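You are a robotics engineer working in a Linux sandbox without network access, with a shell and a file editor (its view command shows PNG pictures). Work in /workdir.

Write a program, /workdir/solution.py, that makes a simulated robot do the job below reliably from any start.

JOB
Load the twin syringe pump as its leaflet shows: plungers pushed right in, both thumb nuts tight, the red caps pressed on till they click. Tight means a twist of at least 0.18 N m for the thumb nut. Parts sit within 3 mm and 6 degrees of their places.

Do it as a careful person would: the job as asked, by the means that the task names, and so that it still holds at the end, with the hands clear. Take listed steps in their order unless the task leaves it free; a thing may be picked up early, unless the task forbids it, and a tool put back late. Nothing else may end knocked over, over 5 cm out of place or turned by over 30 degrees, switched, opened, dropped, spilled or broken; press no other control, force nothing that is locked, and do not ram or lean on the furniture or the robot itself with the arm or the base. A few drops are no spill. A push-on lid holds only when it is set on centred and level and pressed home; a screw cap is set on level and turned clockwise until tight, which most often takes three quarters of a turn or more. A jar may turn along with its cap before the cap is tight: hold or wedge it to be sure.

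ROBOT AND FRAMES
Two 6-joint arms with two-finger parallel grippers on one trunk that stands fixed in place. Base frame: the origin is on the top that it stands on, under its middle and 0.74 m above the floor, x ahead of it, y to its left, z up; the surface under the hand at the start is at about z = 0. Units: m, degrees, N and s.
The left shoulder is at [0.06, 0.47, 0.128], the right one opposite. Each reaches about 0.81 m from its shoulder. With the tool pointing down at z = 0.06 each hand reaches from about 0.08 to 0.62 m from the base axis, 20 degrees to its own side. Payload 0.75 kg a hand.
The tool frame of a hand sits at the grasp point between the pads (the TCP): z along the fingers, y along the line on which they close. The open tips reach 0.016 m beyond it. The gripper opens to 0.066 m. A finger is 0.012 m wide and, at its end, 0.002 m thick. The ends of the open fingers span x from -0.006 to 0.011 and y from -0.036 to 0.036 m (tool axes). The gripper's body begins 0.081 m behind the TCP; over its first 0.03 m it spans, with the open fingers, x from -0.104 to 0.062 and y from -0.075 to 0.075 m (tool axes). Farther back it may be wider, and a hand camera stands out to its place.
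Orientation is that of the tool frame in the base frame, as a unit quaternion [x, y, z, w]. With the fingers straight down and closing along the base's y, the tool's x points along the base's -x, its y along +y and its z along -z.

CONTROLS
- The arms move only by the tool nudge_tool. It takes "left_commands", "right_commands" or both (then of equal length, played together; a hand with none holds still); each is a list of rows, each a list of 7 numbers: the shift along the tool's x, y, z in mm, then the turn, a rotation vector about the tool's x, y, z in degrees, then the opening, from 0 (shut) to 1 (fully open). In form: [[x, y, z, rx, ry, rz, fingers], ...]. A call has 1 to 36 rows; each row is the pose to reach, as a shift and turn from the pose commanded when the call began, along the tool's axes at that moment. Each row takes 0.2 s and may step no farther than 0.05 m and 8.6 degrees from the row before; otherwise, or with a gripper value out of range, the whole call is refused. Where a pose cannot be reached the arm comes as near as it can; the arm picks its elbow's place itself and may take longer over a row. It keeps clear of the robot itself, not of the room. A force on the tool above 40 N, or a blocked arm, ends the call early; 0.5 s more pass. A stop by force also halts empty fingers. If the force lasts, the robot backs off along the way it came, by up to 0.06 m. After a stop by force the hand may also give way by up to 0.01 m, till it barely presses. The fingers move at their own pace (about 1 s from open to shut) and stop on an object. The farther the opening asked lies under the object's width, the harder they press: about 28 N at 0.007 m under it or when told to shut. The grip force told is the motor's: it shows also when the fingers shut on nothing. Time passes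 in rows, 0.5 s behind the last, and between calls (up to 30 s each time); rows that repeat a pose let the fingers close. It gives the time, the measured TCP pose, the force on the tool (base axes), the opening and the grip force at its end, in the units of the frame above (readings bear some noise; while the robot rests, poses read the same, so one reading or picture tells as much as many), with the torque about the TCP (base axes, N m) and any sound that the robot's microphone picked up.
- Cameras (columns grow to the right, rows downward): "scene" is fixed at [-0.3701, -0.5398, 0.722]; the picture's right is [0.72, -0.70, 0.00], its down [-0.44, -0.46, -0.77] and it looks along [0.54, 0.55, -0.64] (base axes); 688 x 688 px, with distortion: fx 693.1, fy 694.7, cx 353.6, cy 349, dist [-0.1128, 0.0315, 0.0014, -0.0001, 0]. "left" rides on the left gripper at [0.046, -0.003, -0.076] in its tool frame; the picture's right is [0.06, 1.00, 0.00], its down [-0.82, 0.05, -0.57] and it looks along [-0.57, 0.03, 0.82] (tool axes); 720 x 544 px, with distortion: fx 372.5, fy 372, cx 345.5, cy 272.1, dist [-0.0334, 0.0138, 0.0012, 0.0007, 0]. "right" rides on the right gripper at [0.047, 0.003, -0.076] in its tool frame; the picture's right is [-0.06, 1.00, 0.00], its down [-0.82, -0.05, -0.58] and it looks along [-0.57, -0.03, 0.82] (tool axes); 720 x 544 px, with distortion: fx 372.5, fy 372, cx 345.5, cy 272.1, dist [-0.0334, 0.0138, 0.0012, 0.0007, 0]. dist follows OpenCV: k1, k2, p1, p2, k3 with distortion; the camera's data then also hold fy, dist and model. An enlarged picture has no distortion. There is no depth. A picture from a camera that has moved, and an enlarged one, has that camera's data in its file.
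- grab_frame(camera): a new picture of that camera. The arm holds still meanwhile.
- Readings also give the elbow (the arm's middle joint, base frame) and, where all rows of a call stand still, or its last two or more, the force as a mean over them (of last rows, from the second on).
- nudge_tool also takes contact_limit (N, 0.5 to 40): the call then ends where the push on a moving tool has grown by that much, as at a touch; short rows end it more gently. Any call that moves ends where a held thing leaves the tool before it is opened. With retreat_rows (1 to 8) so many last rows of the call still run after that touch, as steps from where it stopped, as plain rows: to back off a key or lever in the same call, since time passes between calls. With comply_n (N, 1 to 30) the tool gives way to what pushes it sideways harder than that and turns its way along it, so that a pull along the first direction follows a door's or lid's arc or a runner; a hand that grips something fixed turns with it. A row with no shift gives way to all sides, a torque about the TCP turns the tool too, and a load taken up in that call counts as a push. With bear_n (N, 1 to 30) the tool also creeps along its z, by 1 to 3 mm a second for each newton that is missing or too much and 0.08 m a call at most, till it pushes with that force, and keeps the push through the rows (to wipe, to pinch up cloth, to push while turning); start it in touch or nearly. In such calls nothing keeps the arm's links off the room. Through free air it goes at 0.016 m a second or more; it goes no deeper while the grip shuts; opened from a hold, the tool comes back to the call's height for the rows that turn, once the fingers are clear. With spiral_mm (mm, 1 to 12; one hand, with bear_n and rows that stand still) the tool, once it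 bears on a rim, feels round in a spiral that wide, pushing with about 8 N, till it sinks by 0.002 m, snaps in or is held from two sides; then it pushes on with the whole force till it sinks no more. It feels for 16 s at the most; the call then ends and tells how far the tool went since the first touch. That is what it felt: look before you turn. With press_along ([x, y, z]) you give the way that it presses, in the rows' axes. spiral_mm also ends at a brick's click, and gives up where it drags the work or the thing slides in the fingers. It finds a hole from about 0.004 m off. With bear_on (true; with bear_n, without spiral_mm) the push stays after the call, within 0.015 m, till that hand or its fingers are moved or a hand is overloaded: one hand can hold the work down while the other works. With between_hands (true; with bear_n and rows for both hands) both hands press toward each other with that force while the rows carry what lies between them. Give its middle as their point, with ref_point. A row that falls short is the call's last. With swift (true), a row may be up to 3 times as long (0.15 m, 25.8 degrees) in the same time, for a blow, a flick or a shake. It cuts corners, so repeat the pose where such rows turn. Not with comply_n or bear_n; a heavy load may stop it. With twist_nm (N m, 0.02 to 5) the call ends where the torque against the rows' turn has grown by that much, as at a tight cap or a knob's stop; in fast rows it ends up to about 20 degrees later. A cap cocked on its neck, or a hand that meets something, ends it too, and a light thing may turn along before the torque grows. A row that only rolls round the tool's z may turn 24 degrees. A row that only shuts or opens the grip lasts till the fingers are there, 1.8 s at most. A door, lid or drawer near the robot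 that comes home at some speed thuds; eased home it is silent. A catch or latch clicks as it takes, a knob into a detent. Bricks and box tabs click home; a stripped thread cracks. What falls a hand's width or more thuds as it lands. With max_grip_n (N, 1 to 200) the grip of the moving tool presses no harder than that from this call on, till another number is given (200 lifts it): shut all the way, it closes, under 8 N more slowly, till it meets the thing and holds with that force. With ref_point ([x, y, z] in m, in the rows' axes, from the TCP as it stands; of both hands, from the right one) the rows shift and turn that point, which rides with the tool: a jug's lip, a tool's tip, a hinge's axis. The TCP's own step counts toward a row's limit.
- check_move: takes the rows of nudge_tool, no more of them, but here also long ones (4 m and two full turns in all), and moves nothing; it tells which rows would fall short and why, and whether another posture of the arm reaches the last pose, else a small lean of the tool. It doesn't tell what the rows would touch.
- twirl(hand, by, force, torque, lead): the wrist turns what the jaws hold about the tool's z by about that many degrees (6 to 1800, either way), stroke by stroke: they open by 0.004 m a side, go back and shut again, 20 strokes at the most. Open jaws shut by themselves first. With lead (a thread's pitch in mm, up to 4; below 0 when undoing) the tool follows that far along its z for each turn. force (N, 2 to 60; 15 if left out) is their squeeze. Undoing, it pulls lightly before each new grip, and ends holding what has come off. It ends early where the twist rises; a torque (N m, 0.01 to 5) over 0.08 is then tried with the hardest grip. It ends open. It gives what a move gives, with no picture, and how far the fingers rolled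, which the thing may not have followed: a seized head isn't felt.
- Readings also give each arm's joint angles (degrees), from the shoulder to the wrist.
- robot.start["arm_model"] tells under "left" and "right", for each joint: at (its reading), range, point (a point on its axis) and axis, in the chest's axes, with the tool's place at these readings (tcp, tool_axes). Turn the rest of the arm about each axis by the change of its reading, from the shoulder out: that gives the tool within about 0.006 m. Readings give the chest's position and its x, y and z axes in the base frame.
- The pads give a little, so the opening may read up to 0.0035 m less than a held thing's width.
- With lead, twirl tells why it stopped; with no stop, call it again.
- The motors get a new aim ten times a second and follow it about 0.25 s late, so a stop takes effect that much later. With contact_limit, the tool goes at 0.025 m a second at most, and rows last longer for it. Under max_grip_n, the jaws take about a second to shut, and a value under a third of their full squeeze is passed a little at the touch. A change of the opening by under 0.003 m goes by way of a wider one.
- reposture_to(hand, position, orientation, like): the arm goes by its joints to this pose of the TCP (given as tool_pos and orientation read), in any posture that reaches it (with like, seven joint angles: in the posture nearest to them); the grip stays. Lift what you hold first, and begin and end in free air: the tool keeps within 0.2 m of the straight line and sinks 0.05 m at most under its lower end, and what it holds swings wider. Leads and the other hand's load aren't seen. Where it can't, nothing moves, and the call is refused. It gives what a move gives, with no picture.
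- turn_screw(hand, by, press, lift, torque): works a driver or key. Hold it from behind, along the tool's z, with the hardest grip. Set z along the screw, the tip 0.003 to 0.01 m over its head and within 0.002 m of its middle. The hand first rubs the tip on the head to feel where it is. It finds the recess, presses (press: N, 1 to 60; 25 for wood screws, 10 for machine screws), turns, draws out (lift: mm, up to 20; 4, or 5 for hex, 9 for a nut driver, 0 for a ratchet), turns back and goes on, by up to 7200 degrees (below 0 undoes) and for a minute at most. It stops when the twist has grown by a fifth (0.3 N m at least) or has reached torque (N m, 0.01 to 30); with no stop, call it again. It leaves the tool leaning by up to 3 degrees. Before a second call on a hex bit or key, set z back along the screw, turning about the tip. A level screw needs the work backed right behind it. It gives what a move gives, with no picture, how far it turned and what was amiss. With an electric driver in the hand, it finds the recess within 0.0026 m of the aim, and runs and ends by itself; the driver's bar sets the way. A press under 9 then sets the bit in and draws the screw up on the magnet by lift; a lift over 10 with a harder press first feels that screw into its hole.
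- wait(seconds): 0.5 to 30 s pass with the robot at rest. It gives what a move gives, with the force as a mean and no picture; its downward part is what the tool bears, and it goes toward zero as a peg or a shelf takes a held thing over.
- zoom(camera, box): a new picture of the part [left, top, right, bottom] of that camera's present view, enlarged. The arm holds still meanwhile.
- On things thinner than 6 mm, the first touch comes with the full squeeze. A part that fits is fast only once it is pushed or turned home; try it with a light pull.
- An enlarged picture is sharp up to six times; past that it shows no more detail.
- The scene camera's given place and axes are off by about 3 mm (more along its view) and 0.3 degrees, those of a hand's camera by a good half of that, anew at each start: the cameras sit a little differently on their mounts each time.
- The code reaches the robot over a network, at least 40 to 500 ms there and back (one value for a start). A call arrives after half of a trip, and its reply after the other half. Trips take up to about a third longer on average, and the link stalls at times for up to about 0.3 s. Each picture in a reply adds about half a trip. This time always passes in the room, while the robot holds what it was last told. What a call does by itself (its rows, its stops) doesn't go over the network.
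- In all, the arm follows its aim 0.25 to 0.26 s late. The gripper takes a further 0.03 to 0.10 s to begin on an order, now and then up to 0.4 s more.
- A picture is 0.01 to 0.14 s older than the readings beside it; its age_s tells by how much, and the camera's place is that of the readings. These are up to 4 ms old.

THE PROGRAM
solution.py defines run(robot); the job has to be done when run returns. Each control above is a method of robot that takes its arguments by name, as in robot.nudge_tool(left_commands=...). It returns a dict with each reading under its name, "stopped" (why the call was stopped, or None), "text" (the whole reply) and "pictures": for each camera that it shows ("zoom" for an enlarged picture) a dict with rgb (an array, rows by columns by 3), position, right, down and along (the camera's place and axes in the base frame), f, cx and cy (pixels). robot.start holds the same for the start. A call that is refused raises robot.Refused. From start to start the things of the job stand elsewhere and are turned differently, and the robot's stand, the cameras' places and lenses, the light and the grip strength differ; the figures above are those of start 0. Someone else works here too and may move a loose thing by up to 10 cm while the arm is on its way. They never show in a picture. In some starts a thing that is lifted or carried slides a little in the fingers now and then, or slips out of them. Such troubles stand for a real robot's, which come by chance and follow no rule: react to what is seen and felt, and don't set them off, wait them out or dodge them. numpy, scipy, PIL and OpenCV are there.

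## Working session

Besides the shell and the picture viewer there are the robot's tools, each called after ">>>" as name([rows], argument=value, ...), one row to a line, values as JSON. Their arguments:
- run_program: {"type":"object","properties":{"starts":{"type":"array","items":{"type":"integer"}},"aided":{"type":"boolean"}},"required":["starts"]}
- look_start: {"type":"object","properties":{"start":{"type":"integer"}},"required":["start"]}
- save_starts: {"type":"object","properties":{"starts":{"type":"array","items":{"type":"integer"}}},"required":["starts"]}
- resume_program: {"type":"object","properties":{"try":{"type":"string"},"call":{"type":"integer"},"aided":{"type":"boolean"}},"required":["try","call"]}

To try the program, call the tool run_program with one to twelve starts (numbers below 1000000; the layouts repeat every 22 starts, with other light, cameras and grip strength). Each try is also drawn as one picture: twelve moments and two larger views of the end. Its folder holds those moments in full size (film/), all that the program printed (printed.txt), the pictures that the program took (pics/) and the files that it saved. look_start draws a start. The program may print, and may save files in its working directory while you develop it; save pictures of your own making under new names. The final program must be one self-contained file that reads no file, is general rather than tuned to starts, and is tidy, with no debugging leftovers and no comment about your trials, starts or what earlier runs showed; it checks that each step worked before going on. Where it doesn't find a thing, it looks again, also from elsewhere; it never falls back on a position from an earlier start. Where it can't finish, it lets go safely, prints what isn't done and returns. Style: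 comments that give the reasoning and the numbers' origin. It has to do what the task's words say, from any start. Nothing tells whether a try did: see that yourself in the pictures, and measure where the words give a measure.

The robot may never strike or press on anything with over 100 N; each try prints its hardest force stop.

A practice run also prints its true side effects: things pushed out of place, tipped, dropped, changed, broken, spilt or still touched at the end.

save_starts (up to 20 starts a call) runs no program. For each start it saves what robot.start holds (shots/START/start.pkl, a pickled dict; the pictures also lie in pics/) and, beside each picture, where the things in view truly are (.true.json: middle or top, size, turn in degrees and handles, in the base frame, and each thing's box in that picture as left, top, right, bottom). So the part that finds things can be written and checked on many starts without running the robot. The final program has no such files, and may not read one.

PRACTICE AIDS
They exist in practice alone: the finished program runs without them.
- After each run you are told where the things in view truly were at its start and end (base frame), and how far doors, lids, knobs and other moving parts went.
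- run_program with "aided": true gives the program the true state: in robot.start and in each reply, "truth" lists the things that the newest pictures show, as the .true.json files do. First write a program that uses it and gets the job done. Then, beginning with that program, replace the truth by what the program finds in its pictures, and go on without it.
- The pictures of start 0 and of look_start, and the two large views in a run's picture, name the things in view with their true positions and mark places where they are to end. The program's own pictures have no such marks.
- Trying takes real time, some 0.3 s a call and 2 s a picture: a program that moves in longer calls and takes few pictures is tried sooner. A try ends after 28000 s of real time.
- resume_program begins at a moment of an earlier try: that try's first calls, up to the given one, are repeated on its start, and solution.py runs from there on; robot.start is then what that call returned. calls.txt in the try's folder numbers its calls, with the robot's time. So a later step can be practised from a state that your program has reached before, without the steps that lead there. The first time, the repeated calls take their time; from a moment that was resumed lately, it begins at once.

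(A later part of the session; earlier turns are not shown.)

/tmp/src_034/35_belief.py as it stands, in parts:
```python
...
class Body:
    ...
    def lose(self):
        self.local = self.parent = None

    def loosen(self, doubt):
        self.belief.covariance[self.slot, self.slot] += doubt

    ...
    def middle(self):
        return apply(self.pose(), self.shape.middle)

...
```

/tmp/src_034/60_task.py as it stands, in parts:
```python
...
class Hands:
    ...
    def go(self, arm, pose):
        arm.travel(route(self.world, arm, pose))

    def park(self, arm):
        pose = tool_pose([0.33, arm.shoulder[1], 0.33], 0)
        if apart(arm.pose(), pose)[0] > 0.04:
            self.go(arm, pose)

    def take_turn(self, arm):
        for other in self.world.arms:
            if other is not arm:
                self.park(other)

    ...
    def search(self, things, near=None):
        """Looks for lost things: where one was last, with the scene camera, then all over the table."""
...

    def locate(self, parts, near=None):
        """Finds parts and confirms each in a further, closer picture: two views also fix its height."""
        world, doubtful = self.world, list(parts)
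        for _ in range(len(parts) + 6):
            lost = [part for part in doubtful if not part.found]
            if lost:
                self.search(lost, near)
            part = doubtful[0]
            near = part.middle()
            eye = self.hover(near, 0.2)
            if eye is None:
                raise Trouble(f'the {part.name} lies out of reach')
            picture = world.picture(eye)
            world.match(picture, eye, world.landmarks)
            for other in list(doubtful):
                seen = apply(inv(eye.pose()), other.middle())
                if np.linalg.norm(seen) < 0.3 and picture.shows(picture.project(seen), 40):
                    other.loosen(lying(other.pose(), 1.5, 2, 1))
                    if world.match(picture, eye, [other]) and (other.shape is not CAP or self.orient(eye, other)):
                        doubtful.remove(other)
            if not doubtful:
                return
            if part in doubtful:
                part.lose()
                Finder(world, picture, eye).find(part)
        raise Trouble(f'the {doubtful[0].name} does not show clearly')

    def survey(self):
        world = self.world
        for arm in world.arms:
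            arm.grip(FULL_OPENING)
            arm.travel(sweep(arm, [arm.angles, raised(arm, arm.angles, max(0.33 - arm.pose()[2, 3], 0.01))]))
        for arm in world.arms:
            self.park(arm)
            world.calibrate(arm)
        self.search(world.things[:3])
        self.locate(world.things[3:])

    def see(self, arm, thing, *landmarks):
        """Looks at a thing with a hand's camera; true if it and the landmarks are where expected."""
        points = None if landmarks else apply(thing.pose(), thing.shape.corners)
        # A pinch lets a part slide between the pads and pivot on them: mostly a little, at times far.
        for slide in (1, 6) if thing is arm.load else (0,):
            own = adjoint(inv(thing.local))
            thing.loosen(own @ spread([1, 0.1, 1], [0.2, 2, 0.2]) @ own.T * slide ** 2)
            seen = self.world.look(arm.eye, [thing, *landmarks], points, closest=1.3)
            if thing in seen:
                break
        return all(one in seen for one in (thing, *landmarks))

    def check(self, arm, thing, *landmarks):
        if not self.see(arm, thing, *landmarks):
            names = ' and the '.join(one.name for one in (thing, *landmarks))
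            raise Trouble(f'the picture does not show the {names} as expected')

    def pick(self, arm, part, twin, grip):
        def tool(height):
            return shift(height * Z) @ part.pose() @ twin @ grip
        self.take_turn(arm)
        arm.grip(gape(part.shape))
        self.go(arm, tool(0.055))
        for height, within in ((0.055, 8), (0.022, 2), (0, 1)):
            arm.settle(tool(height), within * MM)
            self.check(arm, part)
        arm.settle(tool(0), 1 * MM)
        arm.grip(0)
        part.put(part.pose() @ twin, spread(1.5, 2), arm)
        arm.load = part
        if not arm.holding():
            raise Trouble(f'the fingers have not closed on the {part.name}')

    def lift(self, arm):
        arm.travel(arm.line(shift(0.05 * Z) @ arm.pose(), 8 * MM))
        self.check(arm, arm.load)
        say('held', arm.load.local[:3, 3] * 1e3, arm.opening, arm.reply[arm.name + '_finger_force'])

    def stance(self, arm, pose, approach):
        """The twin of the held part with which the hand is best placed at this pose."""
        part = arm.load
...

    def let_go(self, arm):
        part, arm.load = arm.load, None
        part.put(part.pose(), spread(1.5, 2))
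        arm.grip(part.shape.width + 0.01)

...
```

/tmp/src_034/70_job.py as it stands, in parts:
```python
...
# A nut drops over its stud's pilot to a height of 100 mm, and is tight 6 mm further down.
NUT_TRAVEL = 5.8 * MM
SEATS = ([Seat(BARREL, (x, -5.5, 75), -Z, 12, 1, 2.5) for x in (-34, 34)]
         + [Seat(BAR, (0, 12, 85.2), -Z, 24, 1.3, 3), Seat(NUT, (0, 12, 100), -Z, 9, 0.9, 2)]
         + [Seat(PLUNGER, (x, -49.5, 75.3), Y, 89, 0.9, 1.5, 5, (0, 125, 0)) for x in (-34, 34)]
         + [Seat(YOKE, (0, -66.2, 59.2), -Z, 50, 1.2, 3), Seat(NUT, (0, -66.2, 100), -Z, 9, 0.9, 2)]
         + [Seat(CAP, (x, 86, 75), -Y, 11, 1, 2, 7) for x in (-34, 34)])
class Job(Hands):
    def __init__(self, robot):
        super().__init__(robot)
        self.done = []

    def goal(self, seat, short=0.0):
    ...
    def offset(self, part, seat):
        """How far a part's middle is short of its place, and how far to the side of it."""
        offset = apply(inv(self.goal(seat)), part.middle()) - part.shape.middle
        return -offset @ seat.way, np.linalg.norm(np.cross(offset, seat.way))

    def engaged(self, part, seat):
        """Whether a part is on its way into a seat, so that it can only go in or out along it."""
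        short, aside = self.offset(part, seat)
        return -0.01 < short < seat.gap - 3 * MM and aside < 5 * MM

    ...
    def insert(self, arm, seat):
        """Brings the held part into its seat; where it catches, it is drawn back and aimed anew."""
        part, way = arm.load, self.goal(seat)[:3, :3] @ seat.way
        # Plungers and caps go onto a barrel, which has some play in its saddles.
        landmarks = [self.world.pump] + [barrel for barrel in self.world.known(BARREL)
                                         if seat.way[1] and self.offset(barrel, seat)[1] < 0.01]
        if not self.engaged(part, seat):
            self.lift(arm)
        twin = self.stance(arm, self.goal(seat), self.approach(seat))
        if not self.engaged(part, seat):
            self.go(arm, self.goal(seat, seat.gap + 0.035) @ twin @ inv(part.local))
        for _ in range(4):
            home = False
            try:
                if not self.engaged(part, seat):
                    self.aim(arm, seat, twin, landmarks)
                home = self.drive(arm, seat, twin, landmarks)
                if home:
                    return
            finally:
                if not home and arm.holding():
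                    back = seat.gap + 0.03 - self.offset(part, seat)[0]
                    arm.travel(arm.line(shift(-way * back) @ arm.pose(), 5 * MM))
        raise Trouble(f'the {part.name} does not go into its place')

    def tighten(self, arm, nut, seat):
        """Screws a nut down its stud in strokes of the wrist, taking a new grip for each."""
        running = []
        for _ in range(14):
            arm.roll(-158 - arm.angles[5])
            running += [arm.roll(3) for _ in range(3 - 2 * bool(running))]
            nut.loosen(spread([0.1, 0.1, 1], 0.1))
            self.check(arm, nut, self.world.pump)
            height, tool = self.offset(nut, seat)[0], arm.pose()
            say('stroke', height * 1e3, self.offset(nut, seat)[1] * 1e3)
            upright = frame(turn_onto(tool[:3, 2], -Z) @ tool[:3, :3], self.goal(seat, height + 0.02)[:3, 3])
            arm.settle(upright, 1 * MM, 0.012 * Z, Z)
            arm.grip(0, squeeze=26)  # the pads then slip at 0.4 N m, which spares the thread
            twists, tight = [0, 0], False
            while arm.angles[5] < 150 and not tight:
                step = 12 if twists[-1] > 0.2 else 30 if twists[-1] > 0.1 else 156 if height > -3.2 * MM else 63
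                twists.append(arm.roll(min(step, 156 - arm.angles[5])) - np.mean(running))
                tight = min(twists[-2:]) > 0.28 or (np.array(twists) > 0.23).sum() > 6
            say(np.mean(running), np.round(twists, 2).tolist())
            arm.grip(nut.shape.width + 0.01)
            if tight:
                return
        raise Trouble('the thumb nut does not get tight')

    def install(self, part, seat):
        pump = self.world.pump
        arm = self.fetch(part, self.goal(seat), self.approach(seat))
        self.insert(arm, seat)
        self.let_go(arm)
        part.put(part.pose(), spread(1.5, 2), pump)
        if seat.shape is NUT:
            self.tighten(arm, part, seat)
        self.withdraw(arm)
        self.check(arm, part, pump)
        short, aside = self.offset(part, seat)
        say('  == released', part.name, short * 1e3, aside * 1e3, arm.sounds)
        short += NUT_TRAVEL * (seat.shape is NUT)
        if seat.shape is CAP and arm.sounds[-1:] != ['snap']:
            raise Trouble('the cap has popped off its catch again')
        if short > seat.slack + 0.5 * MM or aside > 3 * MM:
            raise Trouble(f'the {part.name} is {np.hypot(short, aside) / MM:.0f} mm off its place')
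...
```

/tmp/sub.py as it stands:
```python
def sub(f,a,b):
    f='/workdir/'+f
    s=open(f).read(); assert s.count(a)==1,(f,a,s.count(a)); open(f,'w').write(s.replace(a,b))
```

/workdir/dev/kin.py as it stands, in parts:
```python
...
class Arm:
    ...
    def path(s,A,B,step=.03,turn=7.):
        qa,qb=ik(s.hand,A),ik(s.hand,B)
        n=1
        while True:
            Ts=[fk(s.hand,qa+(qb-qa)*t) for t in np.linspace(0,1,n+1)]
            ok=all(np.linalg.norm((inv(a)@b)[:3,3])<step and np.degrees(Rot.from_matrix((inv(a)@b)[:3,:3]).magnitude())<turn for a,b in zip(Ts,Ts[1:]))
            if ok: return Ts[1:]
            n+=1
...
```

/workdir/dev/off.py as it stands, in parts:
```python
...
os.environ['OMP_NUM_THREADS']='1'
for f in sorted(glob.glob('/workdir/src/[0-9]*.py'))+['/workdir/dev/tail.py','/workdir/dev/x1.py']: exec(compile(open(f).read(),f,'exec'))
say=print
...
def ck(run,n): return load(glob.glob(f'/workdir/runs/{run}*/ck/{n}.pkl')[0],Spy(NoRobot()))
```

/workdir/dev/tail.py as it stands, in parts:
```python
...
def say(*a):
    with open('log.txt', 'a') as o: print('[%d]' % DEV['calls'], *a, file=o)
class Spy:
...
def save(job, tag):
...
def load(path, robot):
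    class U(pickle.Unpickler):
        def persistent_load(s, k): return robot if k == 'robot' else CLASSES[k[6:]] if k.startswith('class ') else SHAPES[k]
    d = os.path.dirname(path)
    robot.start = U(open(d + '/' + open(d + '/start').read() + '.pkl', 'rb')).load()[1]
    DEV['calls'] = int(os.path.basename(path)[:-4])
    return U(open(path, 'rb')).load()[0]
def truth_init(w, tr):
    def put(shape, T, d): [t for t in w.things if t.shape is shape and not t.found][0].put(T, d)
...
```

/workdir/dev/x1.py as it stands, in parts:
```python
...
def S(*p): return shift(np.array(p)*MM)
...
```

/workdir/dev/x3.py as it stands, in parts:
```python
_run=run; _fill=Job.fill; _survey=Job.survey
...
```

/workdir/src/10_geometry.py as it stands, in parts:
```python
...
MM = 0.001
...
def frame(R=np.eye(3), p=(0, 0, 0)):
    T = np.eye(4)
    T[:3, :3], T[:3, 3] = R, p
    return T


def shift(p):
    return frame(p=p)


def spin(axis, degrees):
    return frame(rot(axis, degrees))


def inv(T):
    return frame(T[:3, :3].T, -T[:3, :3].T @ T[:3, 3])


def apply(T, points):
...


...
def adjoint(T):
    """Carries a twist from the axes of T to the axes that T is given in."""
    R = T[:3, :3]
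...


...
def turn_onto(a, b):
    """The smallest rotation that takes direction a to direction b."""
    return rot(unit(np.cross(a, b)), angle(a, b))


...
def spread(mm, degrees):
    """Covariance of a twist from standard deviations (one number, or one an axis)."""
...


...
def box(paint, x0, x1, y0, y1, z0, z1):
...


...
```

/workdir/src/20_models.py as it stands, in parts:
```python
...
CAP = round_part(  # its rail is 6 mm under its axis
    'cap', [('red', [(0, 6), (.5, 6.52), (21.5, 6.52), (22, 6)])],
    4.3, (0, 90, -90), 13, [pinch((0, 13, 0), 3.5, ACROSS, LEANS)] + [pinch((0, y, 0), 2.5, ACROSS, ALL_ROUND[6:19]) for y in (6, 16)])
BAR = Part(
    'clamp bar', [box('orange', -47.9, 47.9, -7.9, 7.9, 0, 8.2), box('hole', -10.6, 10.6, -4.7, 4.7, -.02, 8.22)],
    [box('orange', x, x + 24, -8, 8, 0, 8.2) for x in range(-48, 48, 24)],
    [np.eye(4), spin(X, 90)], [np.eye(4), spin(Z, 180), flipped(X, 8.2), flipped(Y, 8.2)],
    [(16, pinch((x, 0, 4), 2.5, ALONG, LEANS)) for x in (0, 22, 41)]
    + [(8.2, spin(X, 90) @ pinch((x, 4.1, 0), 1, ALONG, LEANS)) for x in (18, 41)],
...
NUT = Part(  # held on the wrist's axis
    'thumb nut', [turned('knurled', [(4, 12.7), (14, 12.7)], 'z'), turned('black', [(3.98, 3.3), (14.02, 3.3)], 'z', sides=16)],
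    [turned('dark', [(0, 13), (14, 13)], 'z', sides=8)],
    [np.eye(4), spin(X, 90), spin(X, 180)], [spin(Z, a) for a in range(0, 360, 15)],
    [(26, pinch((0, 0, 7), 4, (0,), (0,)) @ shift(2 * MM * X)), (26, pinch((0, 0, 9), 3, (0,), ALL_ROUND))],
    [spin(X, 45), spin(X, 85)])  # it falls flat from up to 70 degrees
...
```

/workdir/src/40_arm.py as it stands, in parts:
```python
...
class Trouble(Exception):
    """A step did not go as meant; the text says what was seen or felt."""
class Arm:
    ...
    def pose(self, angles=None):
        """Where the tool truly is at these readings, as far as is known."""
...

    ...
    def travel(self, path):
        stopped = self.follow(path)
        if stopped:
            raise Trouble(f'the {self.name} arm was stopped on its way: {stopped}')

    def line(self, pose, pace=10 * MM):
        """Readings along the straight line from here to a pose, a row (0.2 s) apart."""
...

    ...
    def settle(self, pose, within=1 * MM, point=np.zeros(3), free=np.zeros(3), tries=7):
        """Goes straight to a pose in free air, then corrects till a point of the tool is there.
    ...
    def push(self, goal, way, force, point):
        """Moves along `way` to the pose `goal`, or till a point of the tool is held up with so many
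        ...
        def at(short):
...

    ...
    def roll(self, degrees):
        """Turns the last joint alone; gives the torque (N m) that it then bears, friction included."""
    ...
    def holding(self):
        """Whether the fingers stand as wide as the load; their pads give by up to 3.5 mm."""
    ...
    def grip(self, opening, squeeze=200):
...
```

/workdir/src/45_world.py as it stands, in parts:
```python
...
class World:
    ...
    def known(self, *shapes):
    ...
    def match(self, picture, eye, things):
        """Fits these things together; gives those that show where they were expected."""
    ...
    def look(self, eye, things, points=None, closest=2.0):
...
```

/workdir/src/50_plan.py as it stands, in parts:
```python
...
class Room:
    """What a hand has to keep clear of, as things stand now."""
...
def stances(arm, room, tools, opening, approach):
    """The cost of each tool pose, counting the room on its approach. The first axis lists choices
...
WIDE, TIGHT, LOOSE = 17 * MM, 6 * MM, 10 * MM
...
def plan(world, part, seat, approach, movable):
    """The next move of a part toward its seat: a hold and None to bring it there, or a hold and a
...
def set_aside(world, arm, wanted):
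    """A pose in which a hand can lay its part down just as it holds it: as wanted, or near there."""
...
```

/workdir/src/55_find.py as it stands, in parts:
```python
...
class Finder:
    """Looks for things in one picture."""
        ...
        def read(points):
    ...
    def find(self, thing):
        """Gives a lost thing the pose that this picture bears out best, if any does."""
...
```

```bash
cd /workdir; cat > /tmp/e.py <<'E'
import sys,re; sys.path.insert(0,'dev')
from sub import sub
s=open('src/60_task.py').read()
a=s.index('    def see(self')
s=s[:a]+'''    def see(self, arm, thing, *landmarks):
        """Looks at a thing with a hand's camera; true if it and the first landmark are where expected."""
        points = None if landmarks else apply(thing.pose(), thing.shape.corners)
        # A pinch lets a part slide between the pads and pivot on them: mostly a little, at times far.
        for slide in (1, 6) if thing is arm.load else (0,):
            own = adjoint(inv(thing.local))
            thing.loosen(own @ spread([1, 0.1, 1], [0.2, 2, 0.2]) @ own.T * slide ** 2)
            seen = self.world.look(arm.eye, [thing, *landmarks], points, closest=1.3)
            if thing in seen:
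                break
        return all(one in seen for one in (thing, *landmarks[:1]))

    def check(self, arm, thing, *landmarks):
        if not self.see(arm, thing, *landmarks):
            names = ' and the '.join(one.name for one in (thing, *landmarks[:1]))
            raise Trouble(f'the picture does not show the {names} as expected')

    def reach(self, part, hold):
        """Brings the open fingers round a part, looking at it three times on the way down."""
        arm, arm.width = hold.arm, part.shape.widths[hold.grip]

        def tool(height):
            return shift(height * Z) @ part.pose() @ hold.twin @ part.shape.grips[hold.grip]
        self.take_turn(arm)
        arm.grip(hold.opening)
        self.go(arm, tool(0.055))
        for height, within in ((0.055, 8 * MM), (0.022, (hold.opening - arm.width) / 8), (0, 1 * MM)):
            arm.settle(tool(height), within)
            self.check(arm, part)
        arm.settle(tool(0), 1 * MM)

    def pick(self, part, hold):
        arm = hold.arm
        self.reach(part, hold)
        arm.grip(0)
        arm.load, arm.source = part, part.pose()
        part.put(part.pose() @ hold.twin, spread(1.5, 2), arm)
        if not arm.holding():
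            raise Trouble(f'the fingers have not closed on the {part.name}')

    def lift(self, arm):
        arm.travel(arm.line(shift(0.05 * Z) @ arm.pose(), 8 * MM))
        self.check(arm, arm.load)
        say('held', arm.load.local[:3, 3] * 1e3, arm.opening, arm.reply[arm.name + '_finger_force'])

    def stance(self, arm, pose, approach):
        """The twin of the held part with which the hand is best placed at this pose."""
        part = arm.load
        tools = pose @ part.shape.twins @ inv(part.local)
        cost = stances(arm, Room(self.world, part), tools, arm.width + 0.004, approach)
        if not np.isfinite(cost.min()):
            raise Trouble(f'the {part.name} sits in the hand so that it cannot go to its place')
        return part.shape.twins[cost.argmin()]

    def let_go(self, arm, gape=LOOSE):
        part, arm.load = arm.load, None
        part.put(part.pose(), spread(1.5, 2))
        arm.grip(arm.width + gape)

    def withdraw(self, arm):
        arm.travel(arm.line(shift(0.045 * Z) @ arm.pose(), 8 * MM))

    def lay_down(self, arm, wanted):
        """Lowers the held part till something bears it, at the wanted pose or on a free spot near it."""
        part, spot = arm.load, set_aside(self.world, arm, wanted)
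        self.go(arm, shift(0.045 * Z) @ spot @ inv(part.local))
        self.check(arm, part)
        for height in (0.028, 0.012):
            arm.travel(arm.line(shift(height * Z) @ spot @ inv(part.local)))
        arm.push(shift(-0.008 * Z) @ spot @ inv(part.local), -Z, 6, apply(part.local, part.shape.middle))
        self.let_go(arm)
        if abs(arm.pose()[2, 1]) > 0.3:  # one finger is under the part: it has to slide out
            arm.travel(arm.line(arm.pose() @ shift(-0.02 * Z)))
        self.withdraw(arm)

    def fetch(self, part, seat, approach):
        """Gets a part into a hand that can bring it to its seat, by way of the table if need be."""
        for _ in range(6):
            hold, spot = plan(self.world, part, seat, approach, movable=True)
            if hold is None:
                raise Trouble(f'no hand can take the {part.name} as it lies')
            self.pick(part, hold)
            self.lift(hold.arm)
            if spot is None:
                return hold.arm
            self.lay_down(hold.arm, spot)
            if not self.see(hold.arm, part):
                self.locate([part])
        raise Trouble(f'the {part.name} does not come to lie as a hand needs it')

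    def free(self, arm):
        """Empties a hand after some trouble, and takes it up and away."""
        if arm.load and arm.holding():
            self.lay_down(arm, arm.source)
        elif arm.load:
            self.let_go(arm)
        elif arm.fingers == 0:
            arm.grip(arm.opening + LOOSE)
        if arm.pose()[2, 3] < 0.15:
            self.withdraw(arm)

    def recover(self, parts):
        """Finds out how things stand after some trouble with these parts."""
        world = self.world
        for arm in world.arms:
            self.free(arm)
        for arm in world.arms:
            self.park(arm)
        picture = world.picture(world.scene, box('mat', -50, 480, -500, 450, 0, 60).corners)
        seen = world.match(picture, world.scene, world.landmarks)
        for landmark in world.landmarks:
            if landmark not in seen:
                near = landmark.middle() if landmark.found else None
                landmark.lose()
                self.search([landmark], near)
        self.locate(parts)
'''
open('src/60_task.py','w').write(s)
sub('src/60_task.py','''    def locate(self, parts, near=None):''','''    def locate(self, parts):''')
sub('src/60_task.py','''        world, doubtful = self.world, list(parts)
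''','''        world, doubtful, near = self.world, list(parts), None
        world.decoys, fresh = [], set()
''')
sub('src/60_task.py','''            if lost:
                self.search(lost, near)
''','''            if lost:
                self.search(lost, near)
                fresh.update(lost)
''')
sub('src/60_task.py','''            if part in doubtful:
                part.lose()
                Finder(world, picture, eye).find(part)
''','''            if part in doubtful:
                part.lose()
                if not Finder(world, picture, eye).find(part) and part in fresh:
                    world.decoys.append(near)
                fresh.add(part)
''')
sub('src/60_task.py','''        self.search(world.things[:3])
''','''        self.search(world.things[:3])
        world.mat_end = world.pump.middle()[1] - 0.62  # the pump stands that far from it
''')
sub('src/60_task.py','''    def let_go(self, arm, gape=LOOSE):''','''    def let_go(self, arm):''')
sub('src/60_task.py','''arm.width + gape''','''arm.width + LOOSE''')

s=open('src/70_job.py').read()
a=s.index('    def tighten(self')
s=s[:a]+'''    def tighten(self, arm, nut, seat):
        """Screws a nut down its stud in strokes of the wrist, taking a new grip for each."""
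        running, twists = [], [0]
        for _ in range(14):
            arm.roll(-158 - arm.angles[5])
            running += [arm.roll(3) for _ in range(1 if running else 3)]
            nut.loosen(spread([0.1, 0.1, 1], 0.1))
            self.check(arm, nut, self.world.pump)
            height, tool = self.offset(nut, seat)[0], arm.pose()
            say('stroke', height * 1e3, self.offset(nut, seat)[1] * 1e3)
            upright = frame(turn_onto(tool[:3, 2], -Z) @ tool[:3, :3], self.goal(seat, height + 0.02)[:3, 3])
            arm.settle(upright, 1 * MM, 0.012 * Z, Z)
            arm.grip(0, squeeze=26)  # the pads then slip at 0.4 N m, which spares the thread
            # The twist can rise by 0.3 N m in 18 degrees, and slipping pads would walk the pump away.
            stride = 156 if height > 2.3 * MM - NUT_TRAVEL and max(twists) < 0.15 else 20
            twists = [0, 0]
            while arm.angles[5] < 150 and min(twists[-2:]) < TIGHT_TWIST and sum(np.array(twists) > 0.23) < 8:
                step = stride if twists[-1] < 0.1 else np.clip((TIGHT_TWIST - twists[-1]) / 0.008, 4, 20)
                twists.append(arm.roll(min(step, 156 - arm.angles[5])) - np.mean(running))
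            say(np.mean(running), np.round(twists, 2).tolist())
            arm.grip(arm.width + LOOSE)
            if min(twists[-2:]) >= TIGHT_TWIST or sum(np.array(twists) > 0.23) >= 8:
                return
        raise Trouble('the thumb nut does not get tight')

    def install(self, part, seat):
        pump, goal, approach = self.world.pump, self.goal(seat), self.approach(seat)
        if self.engaged(part, seat):
            hold, _ = plan(self.world, part, goal, approach, movable=False)
            if hold is None:
                raise Trouble(f'no hand can get at the {part.name} in its place')
            arm = hold.arm
            # A nut may be on its thread already: it must not be pulled at.
            (self.reach if seat.shape is NUT else self.pick)(part, hold)
        else:
            arm = self.fetch(part, goal, approach)
        if arm.load:
            self.insert(arm, seat)
            self.let_go(arm)
        part.put(part.pose(), spread(1.5, 2), pump)
        if seat.shape is NUT:
            self.tighten(arm, part, seat)
        self.withdraw(arm)
        self.check(arm, part, pump)
        short, aside = self.offset(part, seat)
        say('  == released', part.name, short * 1e3, aside * 1e3, arm.sounds)
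        short += NUT_TRAVEL * (seat.shape is NUT)
        if seat.shape is CAP and arm.sounds[-1:] != ['snap']:
            raise Trouble('the cap has popped off its catch again')
        if short > seat.slack + 0.5 * MM or aside > 3.5 * MM:
            raise Trouble(f'the {part.name} is {np.hypot(short, aside) / MM:.0f} mm off its place')

    def choose(self, seat):
        """The part for a seat: one that is in it already, else the least troubled, else the nearest."""
        def rank(part):
            if not part.found:
                return True, self.troubles[part], 1
            return (not self.engaged(part, seat), self.troubles[part],
                    np.linalg.norm(part.middle() - self.goal(seat)[:3, 3]))
        return min((part for part in self.world.things if part.shape is seat.shape and part not in self.done), key=rank)

    def review(self, part):
        """Looks at things anew after trouble with a part. Till the bar is on, the barrels lie loose."""
        loose = self.done[:] if len(self.done) < 3 else []
        if part.found:
            part.put(part.pose(), spread(1.5, 2), part.parent if part.parent in self.world.arms else None)
        self.recover([part] + loose)
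        for barrel, seat in zip(loose, SEATS):
            if np.abs(self.offset(barrel, seat)).max() > 4 * MM:
                self.done = self.done[:SEATS.index(seat)]
            else:
                barrel.put(barrel.pose(), spread(1.5, 2), self.world.pump)

    def step(self):
        """Fills the next seat. After trouble it looks at things anew, and may go on with a like part."""
        part = self.troubled
        try:
            if part:
                self.review(part)
            seat = SEATS[len(self.done)]
            part = self.choose(seat)
            if not part.found:
                self.locate([part])
            self.install(part, seat)
            self.done.append(part)
            self.troubled = None
        except Trouble as trouble:
            say('TROUBLE', trouble)
            self.troubles[part] += 1
            if self.troubles[part] > 7:
                raise
            print(f'trying again: {trouble}')
            self.troubled = part

    def work(self):
        self.survey()
        while len(self.done) < len(SEATS):
            self.step()

    def finish(self):
        for arm in self.world.arms:
            try:
                self.free(arm)
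                self.park(arm)
            except Trouble as trouble:
                print(f'the {arm.name} hand is not clear: {trouble}')


def run(robot):
    job = Job(robot)
    try:
        job.work()
    except Trouble as trouble:
        print(f'giving up: {trouble}')
    job.finish()
    for seat in SEATS[len(job.done):]:
        print(f'not done: {seat.shape.name}')
'''
open('src/70_job.py','w').write(s)
sub('src/70_job.py','''        self.done = []
''','''        self.done, self.troubled, self.troubles = [], None, collections.Counter()
''')
sub('src/70_job.py','''NUT_TRAVEL = 5.8 * MM
''','''NUT_TRAVEL = 5.8 * MM
TIGHT_TWIST = 0.28  # N m: the 0.18 that is asked, and three times the scatter of the wrist's reading
''')
sub('src/70_job.py','''        if not self.engaged(part, seat):
            self.lift(arm)
        twin''','''        twin''')
sub('src/40_arm.py','''        if stopped:
            raise Trouble(f'the {self.name} wrist was stopped: {stopped}')''','''        # Pads that slip round a tight nut count as a loss of the held thing; the torque tells the rest.
        if stopped and 'left the tool' not in stopped:
            raise Trouble(f'the {self.name} wrist was stopped: {stopped}')''')
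open('dev/x3.py','w').write('''_run=run; _step=Job.step
def step_(s):
    save(s,'seat %d %s'%(len(s.done),SEATS[len(s.done)].shape.name)); _step(s)
Job.step=step_
def run(robot):
    try: _run(Spy(robot))
    except Exception:
        import traceback; say('CRASH',traceback.format_exc()); raise
    say('END')
''')
sub('dev/tail.py','''    return U(open(path, 'rb')).load()[0]''','''    job = U(open(path, 'rb')).load()[0]
    for o, d in [(job, dict(troubled=None, troubles=collections.Counter())), (job.world, dict(decoys=[], mat_end=job.world.pump.middle()[1] - .62))] + [(a, dict(width=None, source=None)) for a in job.world.arms]:
        for k, v in d.items():
            if not hasattr(o, k): setattr(o, k, v)
    return job''')
E
python /tmp/e.py; ./build.sh dev/x1.py dev/x3.py
cat > /tmp/t.py <<'E'
exec(open('/workdir/dev/off.py').read())
job=ck('033_start1',117); w=job.world
for k in (2,3,4,6,7,8):
    seat=SEATS[k]; t=time.time(); plan(w,job.choose(seat),job.goal(seat),job.approach(seat),True); print('%.1fs'%(time.time()-t))
seat=SEATS[2]; bar=w.known(BAR)[0]
bar.put(S(174,-22,0)@spin(Z,-7)@BAR.rests[0],spread(1,1)); t=time.time(); print(plan(w,bar,job.goal(seat),job.approach(seat),True)[0],time.time()-t)
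for k in (2,3,6,8):
    seat=SEATS[k]; p=job.choose(seat); old=p.pose()
    for r,rest in enumerate(p.shape.rests):
        p.put(S(200,-300,9.7)@spin(Z,30)@rest,spread(1,1)); t=time.time(); h=plan(w,p,job.goal(seat),job.approach(seat),True)[0]; print('   rest',r,h is not None,'%.1fs'%(time.time()-t))
    p.put(old,spread(1,1))
E
python /tmp/t.py
```

```text
plan clamp bar cost 5.0 right grip 3 gape 0.017 lay [0] [ 104.5 -117.2   23.8]
2.8s
plan thumb nut cost 3.3 right grip 0 gape 0.017 lay [0] [310.  -0.   0.]
0.6s
plan plunger cost 1.4 right grip 6 gape 0.017 lay [0] False
0.4s
plan yoke cost 3.6 right grip 16 gape 0.017 lay [0] [302.  -0.   0.]
1.3s
plan thumb nut cost 0.9 right grip 0 gape 0.017 lay [0] False
0.2s
plan cap cost 4.1 right grip 5 gape 0.017 lay [0] [310. -11.   6.]
1.9s
None 0.5819997787475586
plan clamp bar cost 4.6 right grip 5 gape 0.017 lay [0] [310.  -0.   0.]
   rest 0 True 3.1s
   rest 1 False 2.0s
plan thumb nut cost 3.3 right grip 0 gape 0.017 lay [0] [310.  -0.   0.]
   rest 0 True 0.8s
plan thumb nut cost 4.4 right grip 17 gape 0.006 lay [1] [307.5 -44.3   9.2]
   rest 1 True 2.3s
   rest 2 False 3.2s
plan yoke cost 1.1 right grip 6 gape 0.017 lay [0] False
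   rest 0 True 0.2s
plan yoke cost 8.7 right grip 163 gape 0.006 lay [2] [261.   38.3  52. ]
   rest 1 True 3.9s
   rest 2 False 4.1s
plan yoke cost 9.2 right grip 223 gape 0.006 lay [2] [297.3  -8.   52. ]
   rest 3 True 4.6s
plan yoke cost 5.2 right grip 9 gape 0.017 lay [0] False
   rest 4 True 1.4s
plan yoke cost 3.0 right grip 124 gape 0.006 lay [2] [325.6  -9.   52. ]
   rest 5 True 7.6s
plan cap cost 3.9 right grip 5 gape 0.017 lay [0] [310. -11.   6.]
   rest 0 True 2.3s
   rest 1 False 27.5s
   rest 2 False 27.7s
```

```bash
cd /workdir && wc -l src/*.py dev/*.py && cat build.sh
```

```text
   160 src/10_geometry.py
   168 src/20_models.py
   283 src/30_vision.py
    86 src/35_belief.py
   274 src/40_arm.py
    97 src/45_world.py
   273 src/50_plan.py
   166 src/55_find.py
   235 src/60_task.py
   226 src/70_job.py
    44 dev/ba.py
    42 dev/faces.py
   137 dev/geometry_old.py
     9 dev/j.py
    63 dev/kin.py
    29 dev/lib.py
    15 dev/lib0.py
    11 dev/m.py
    60 dev/models_dev.py
     6 dev/off.py
    14 dev/plot.py
    14 dev/r.py
    14 dev/sheet.py
     3 dev/sub.py
    15 dev/sv.py
    19 dev/t_find.py
    95 dev/tail.py
     9 dev/v.py
   303 dev/vision_old.py
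     7 dev/x1.py
    26 dev/x2.py
     9 dev/x3.py
    13 dev/x4.py
    14 dev/z.py
  2939 total
#!/bin/bash
# ./build.sh            -> final solution.py ;  ./build.sh x.py -> dev build with tail + experiment
cd /workdir
python - "$@" <<'PY'
import sys,glob
parts=[open(f).read().strip('\n') for f in sorted(glob.glob('src/[0-9]*.py'))]
if len(sys.argv)>1: parts+=[open('dev/tail.py').read()]+[open(f).read() for f in sys.argv[1:]]
s='\n\n\n'.join(parts)+'\n'; compile(s,'solution.py','exec'); open('solution.py','w').write(s)
PY
```

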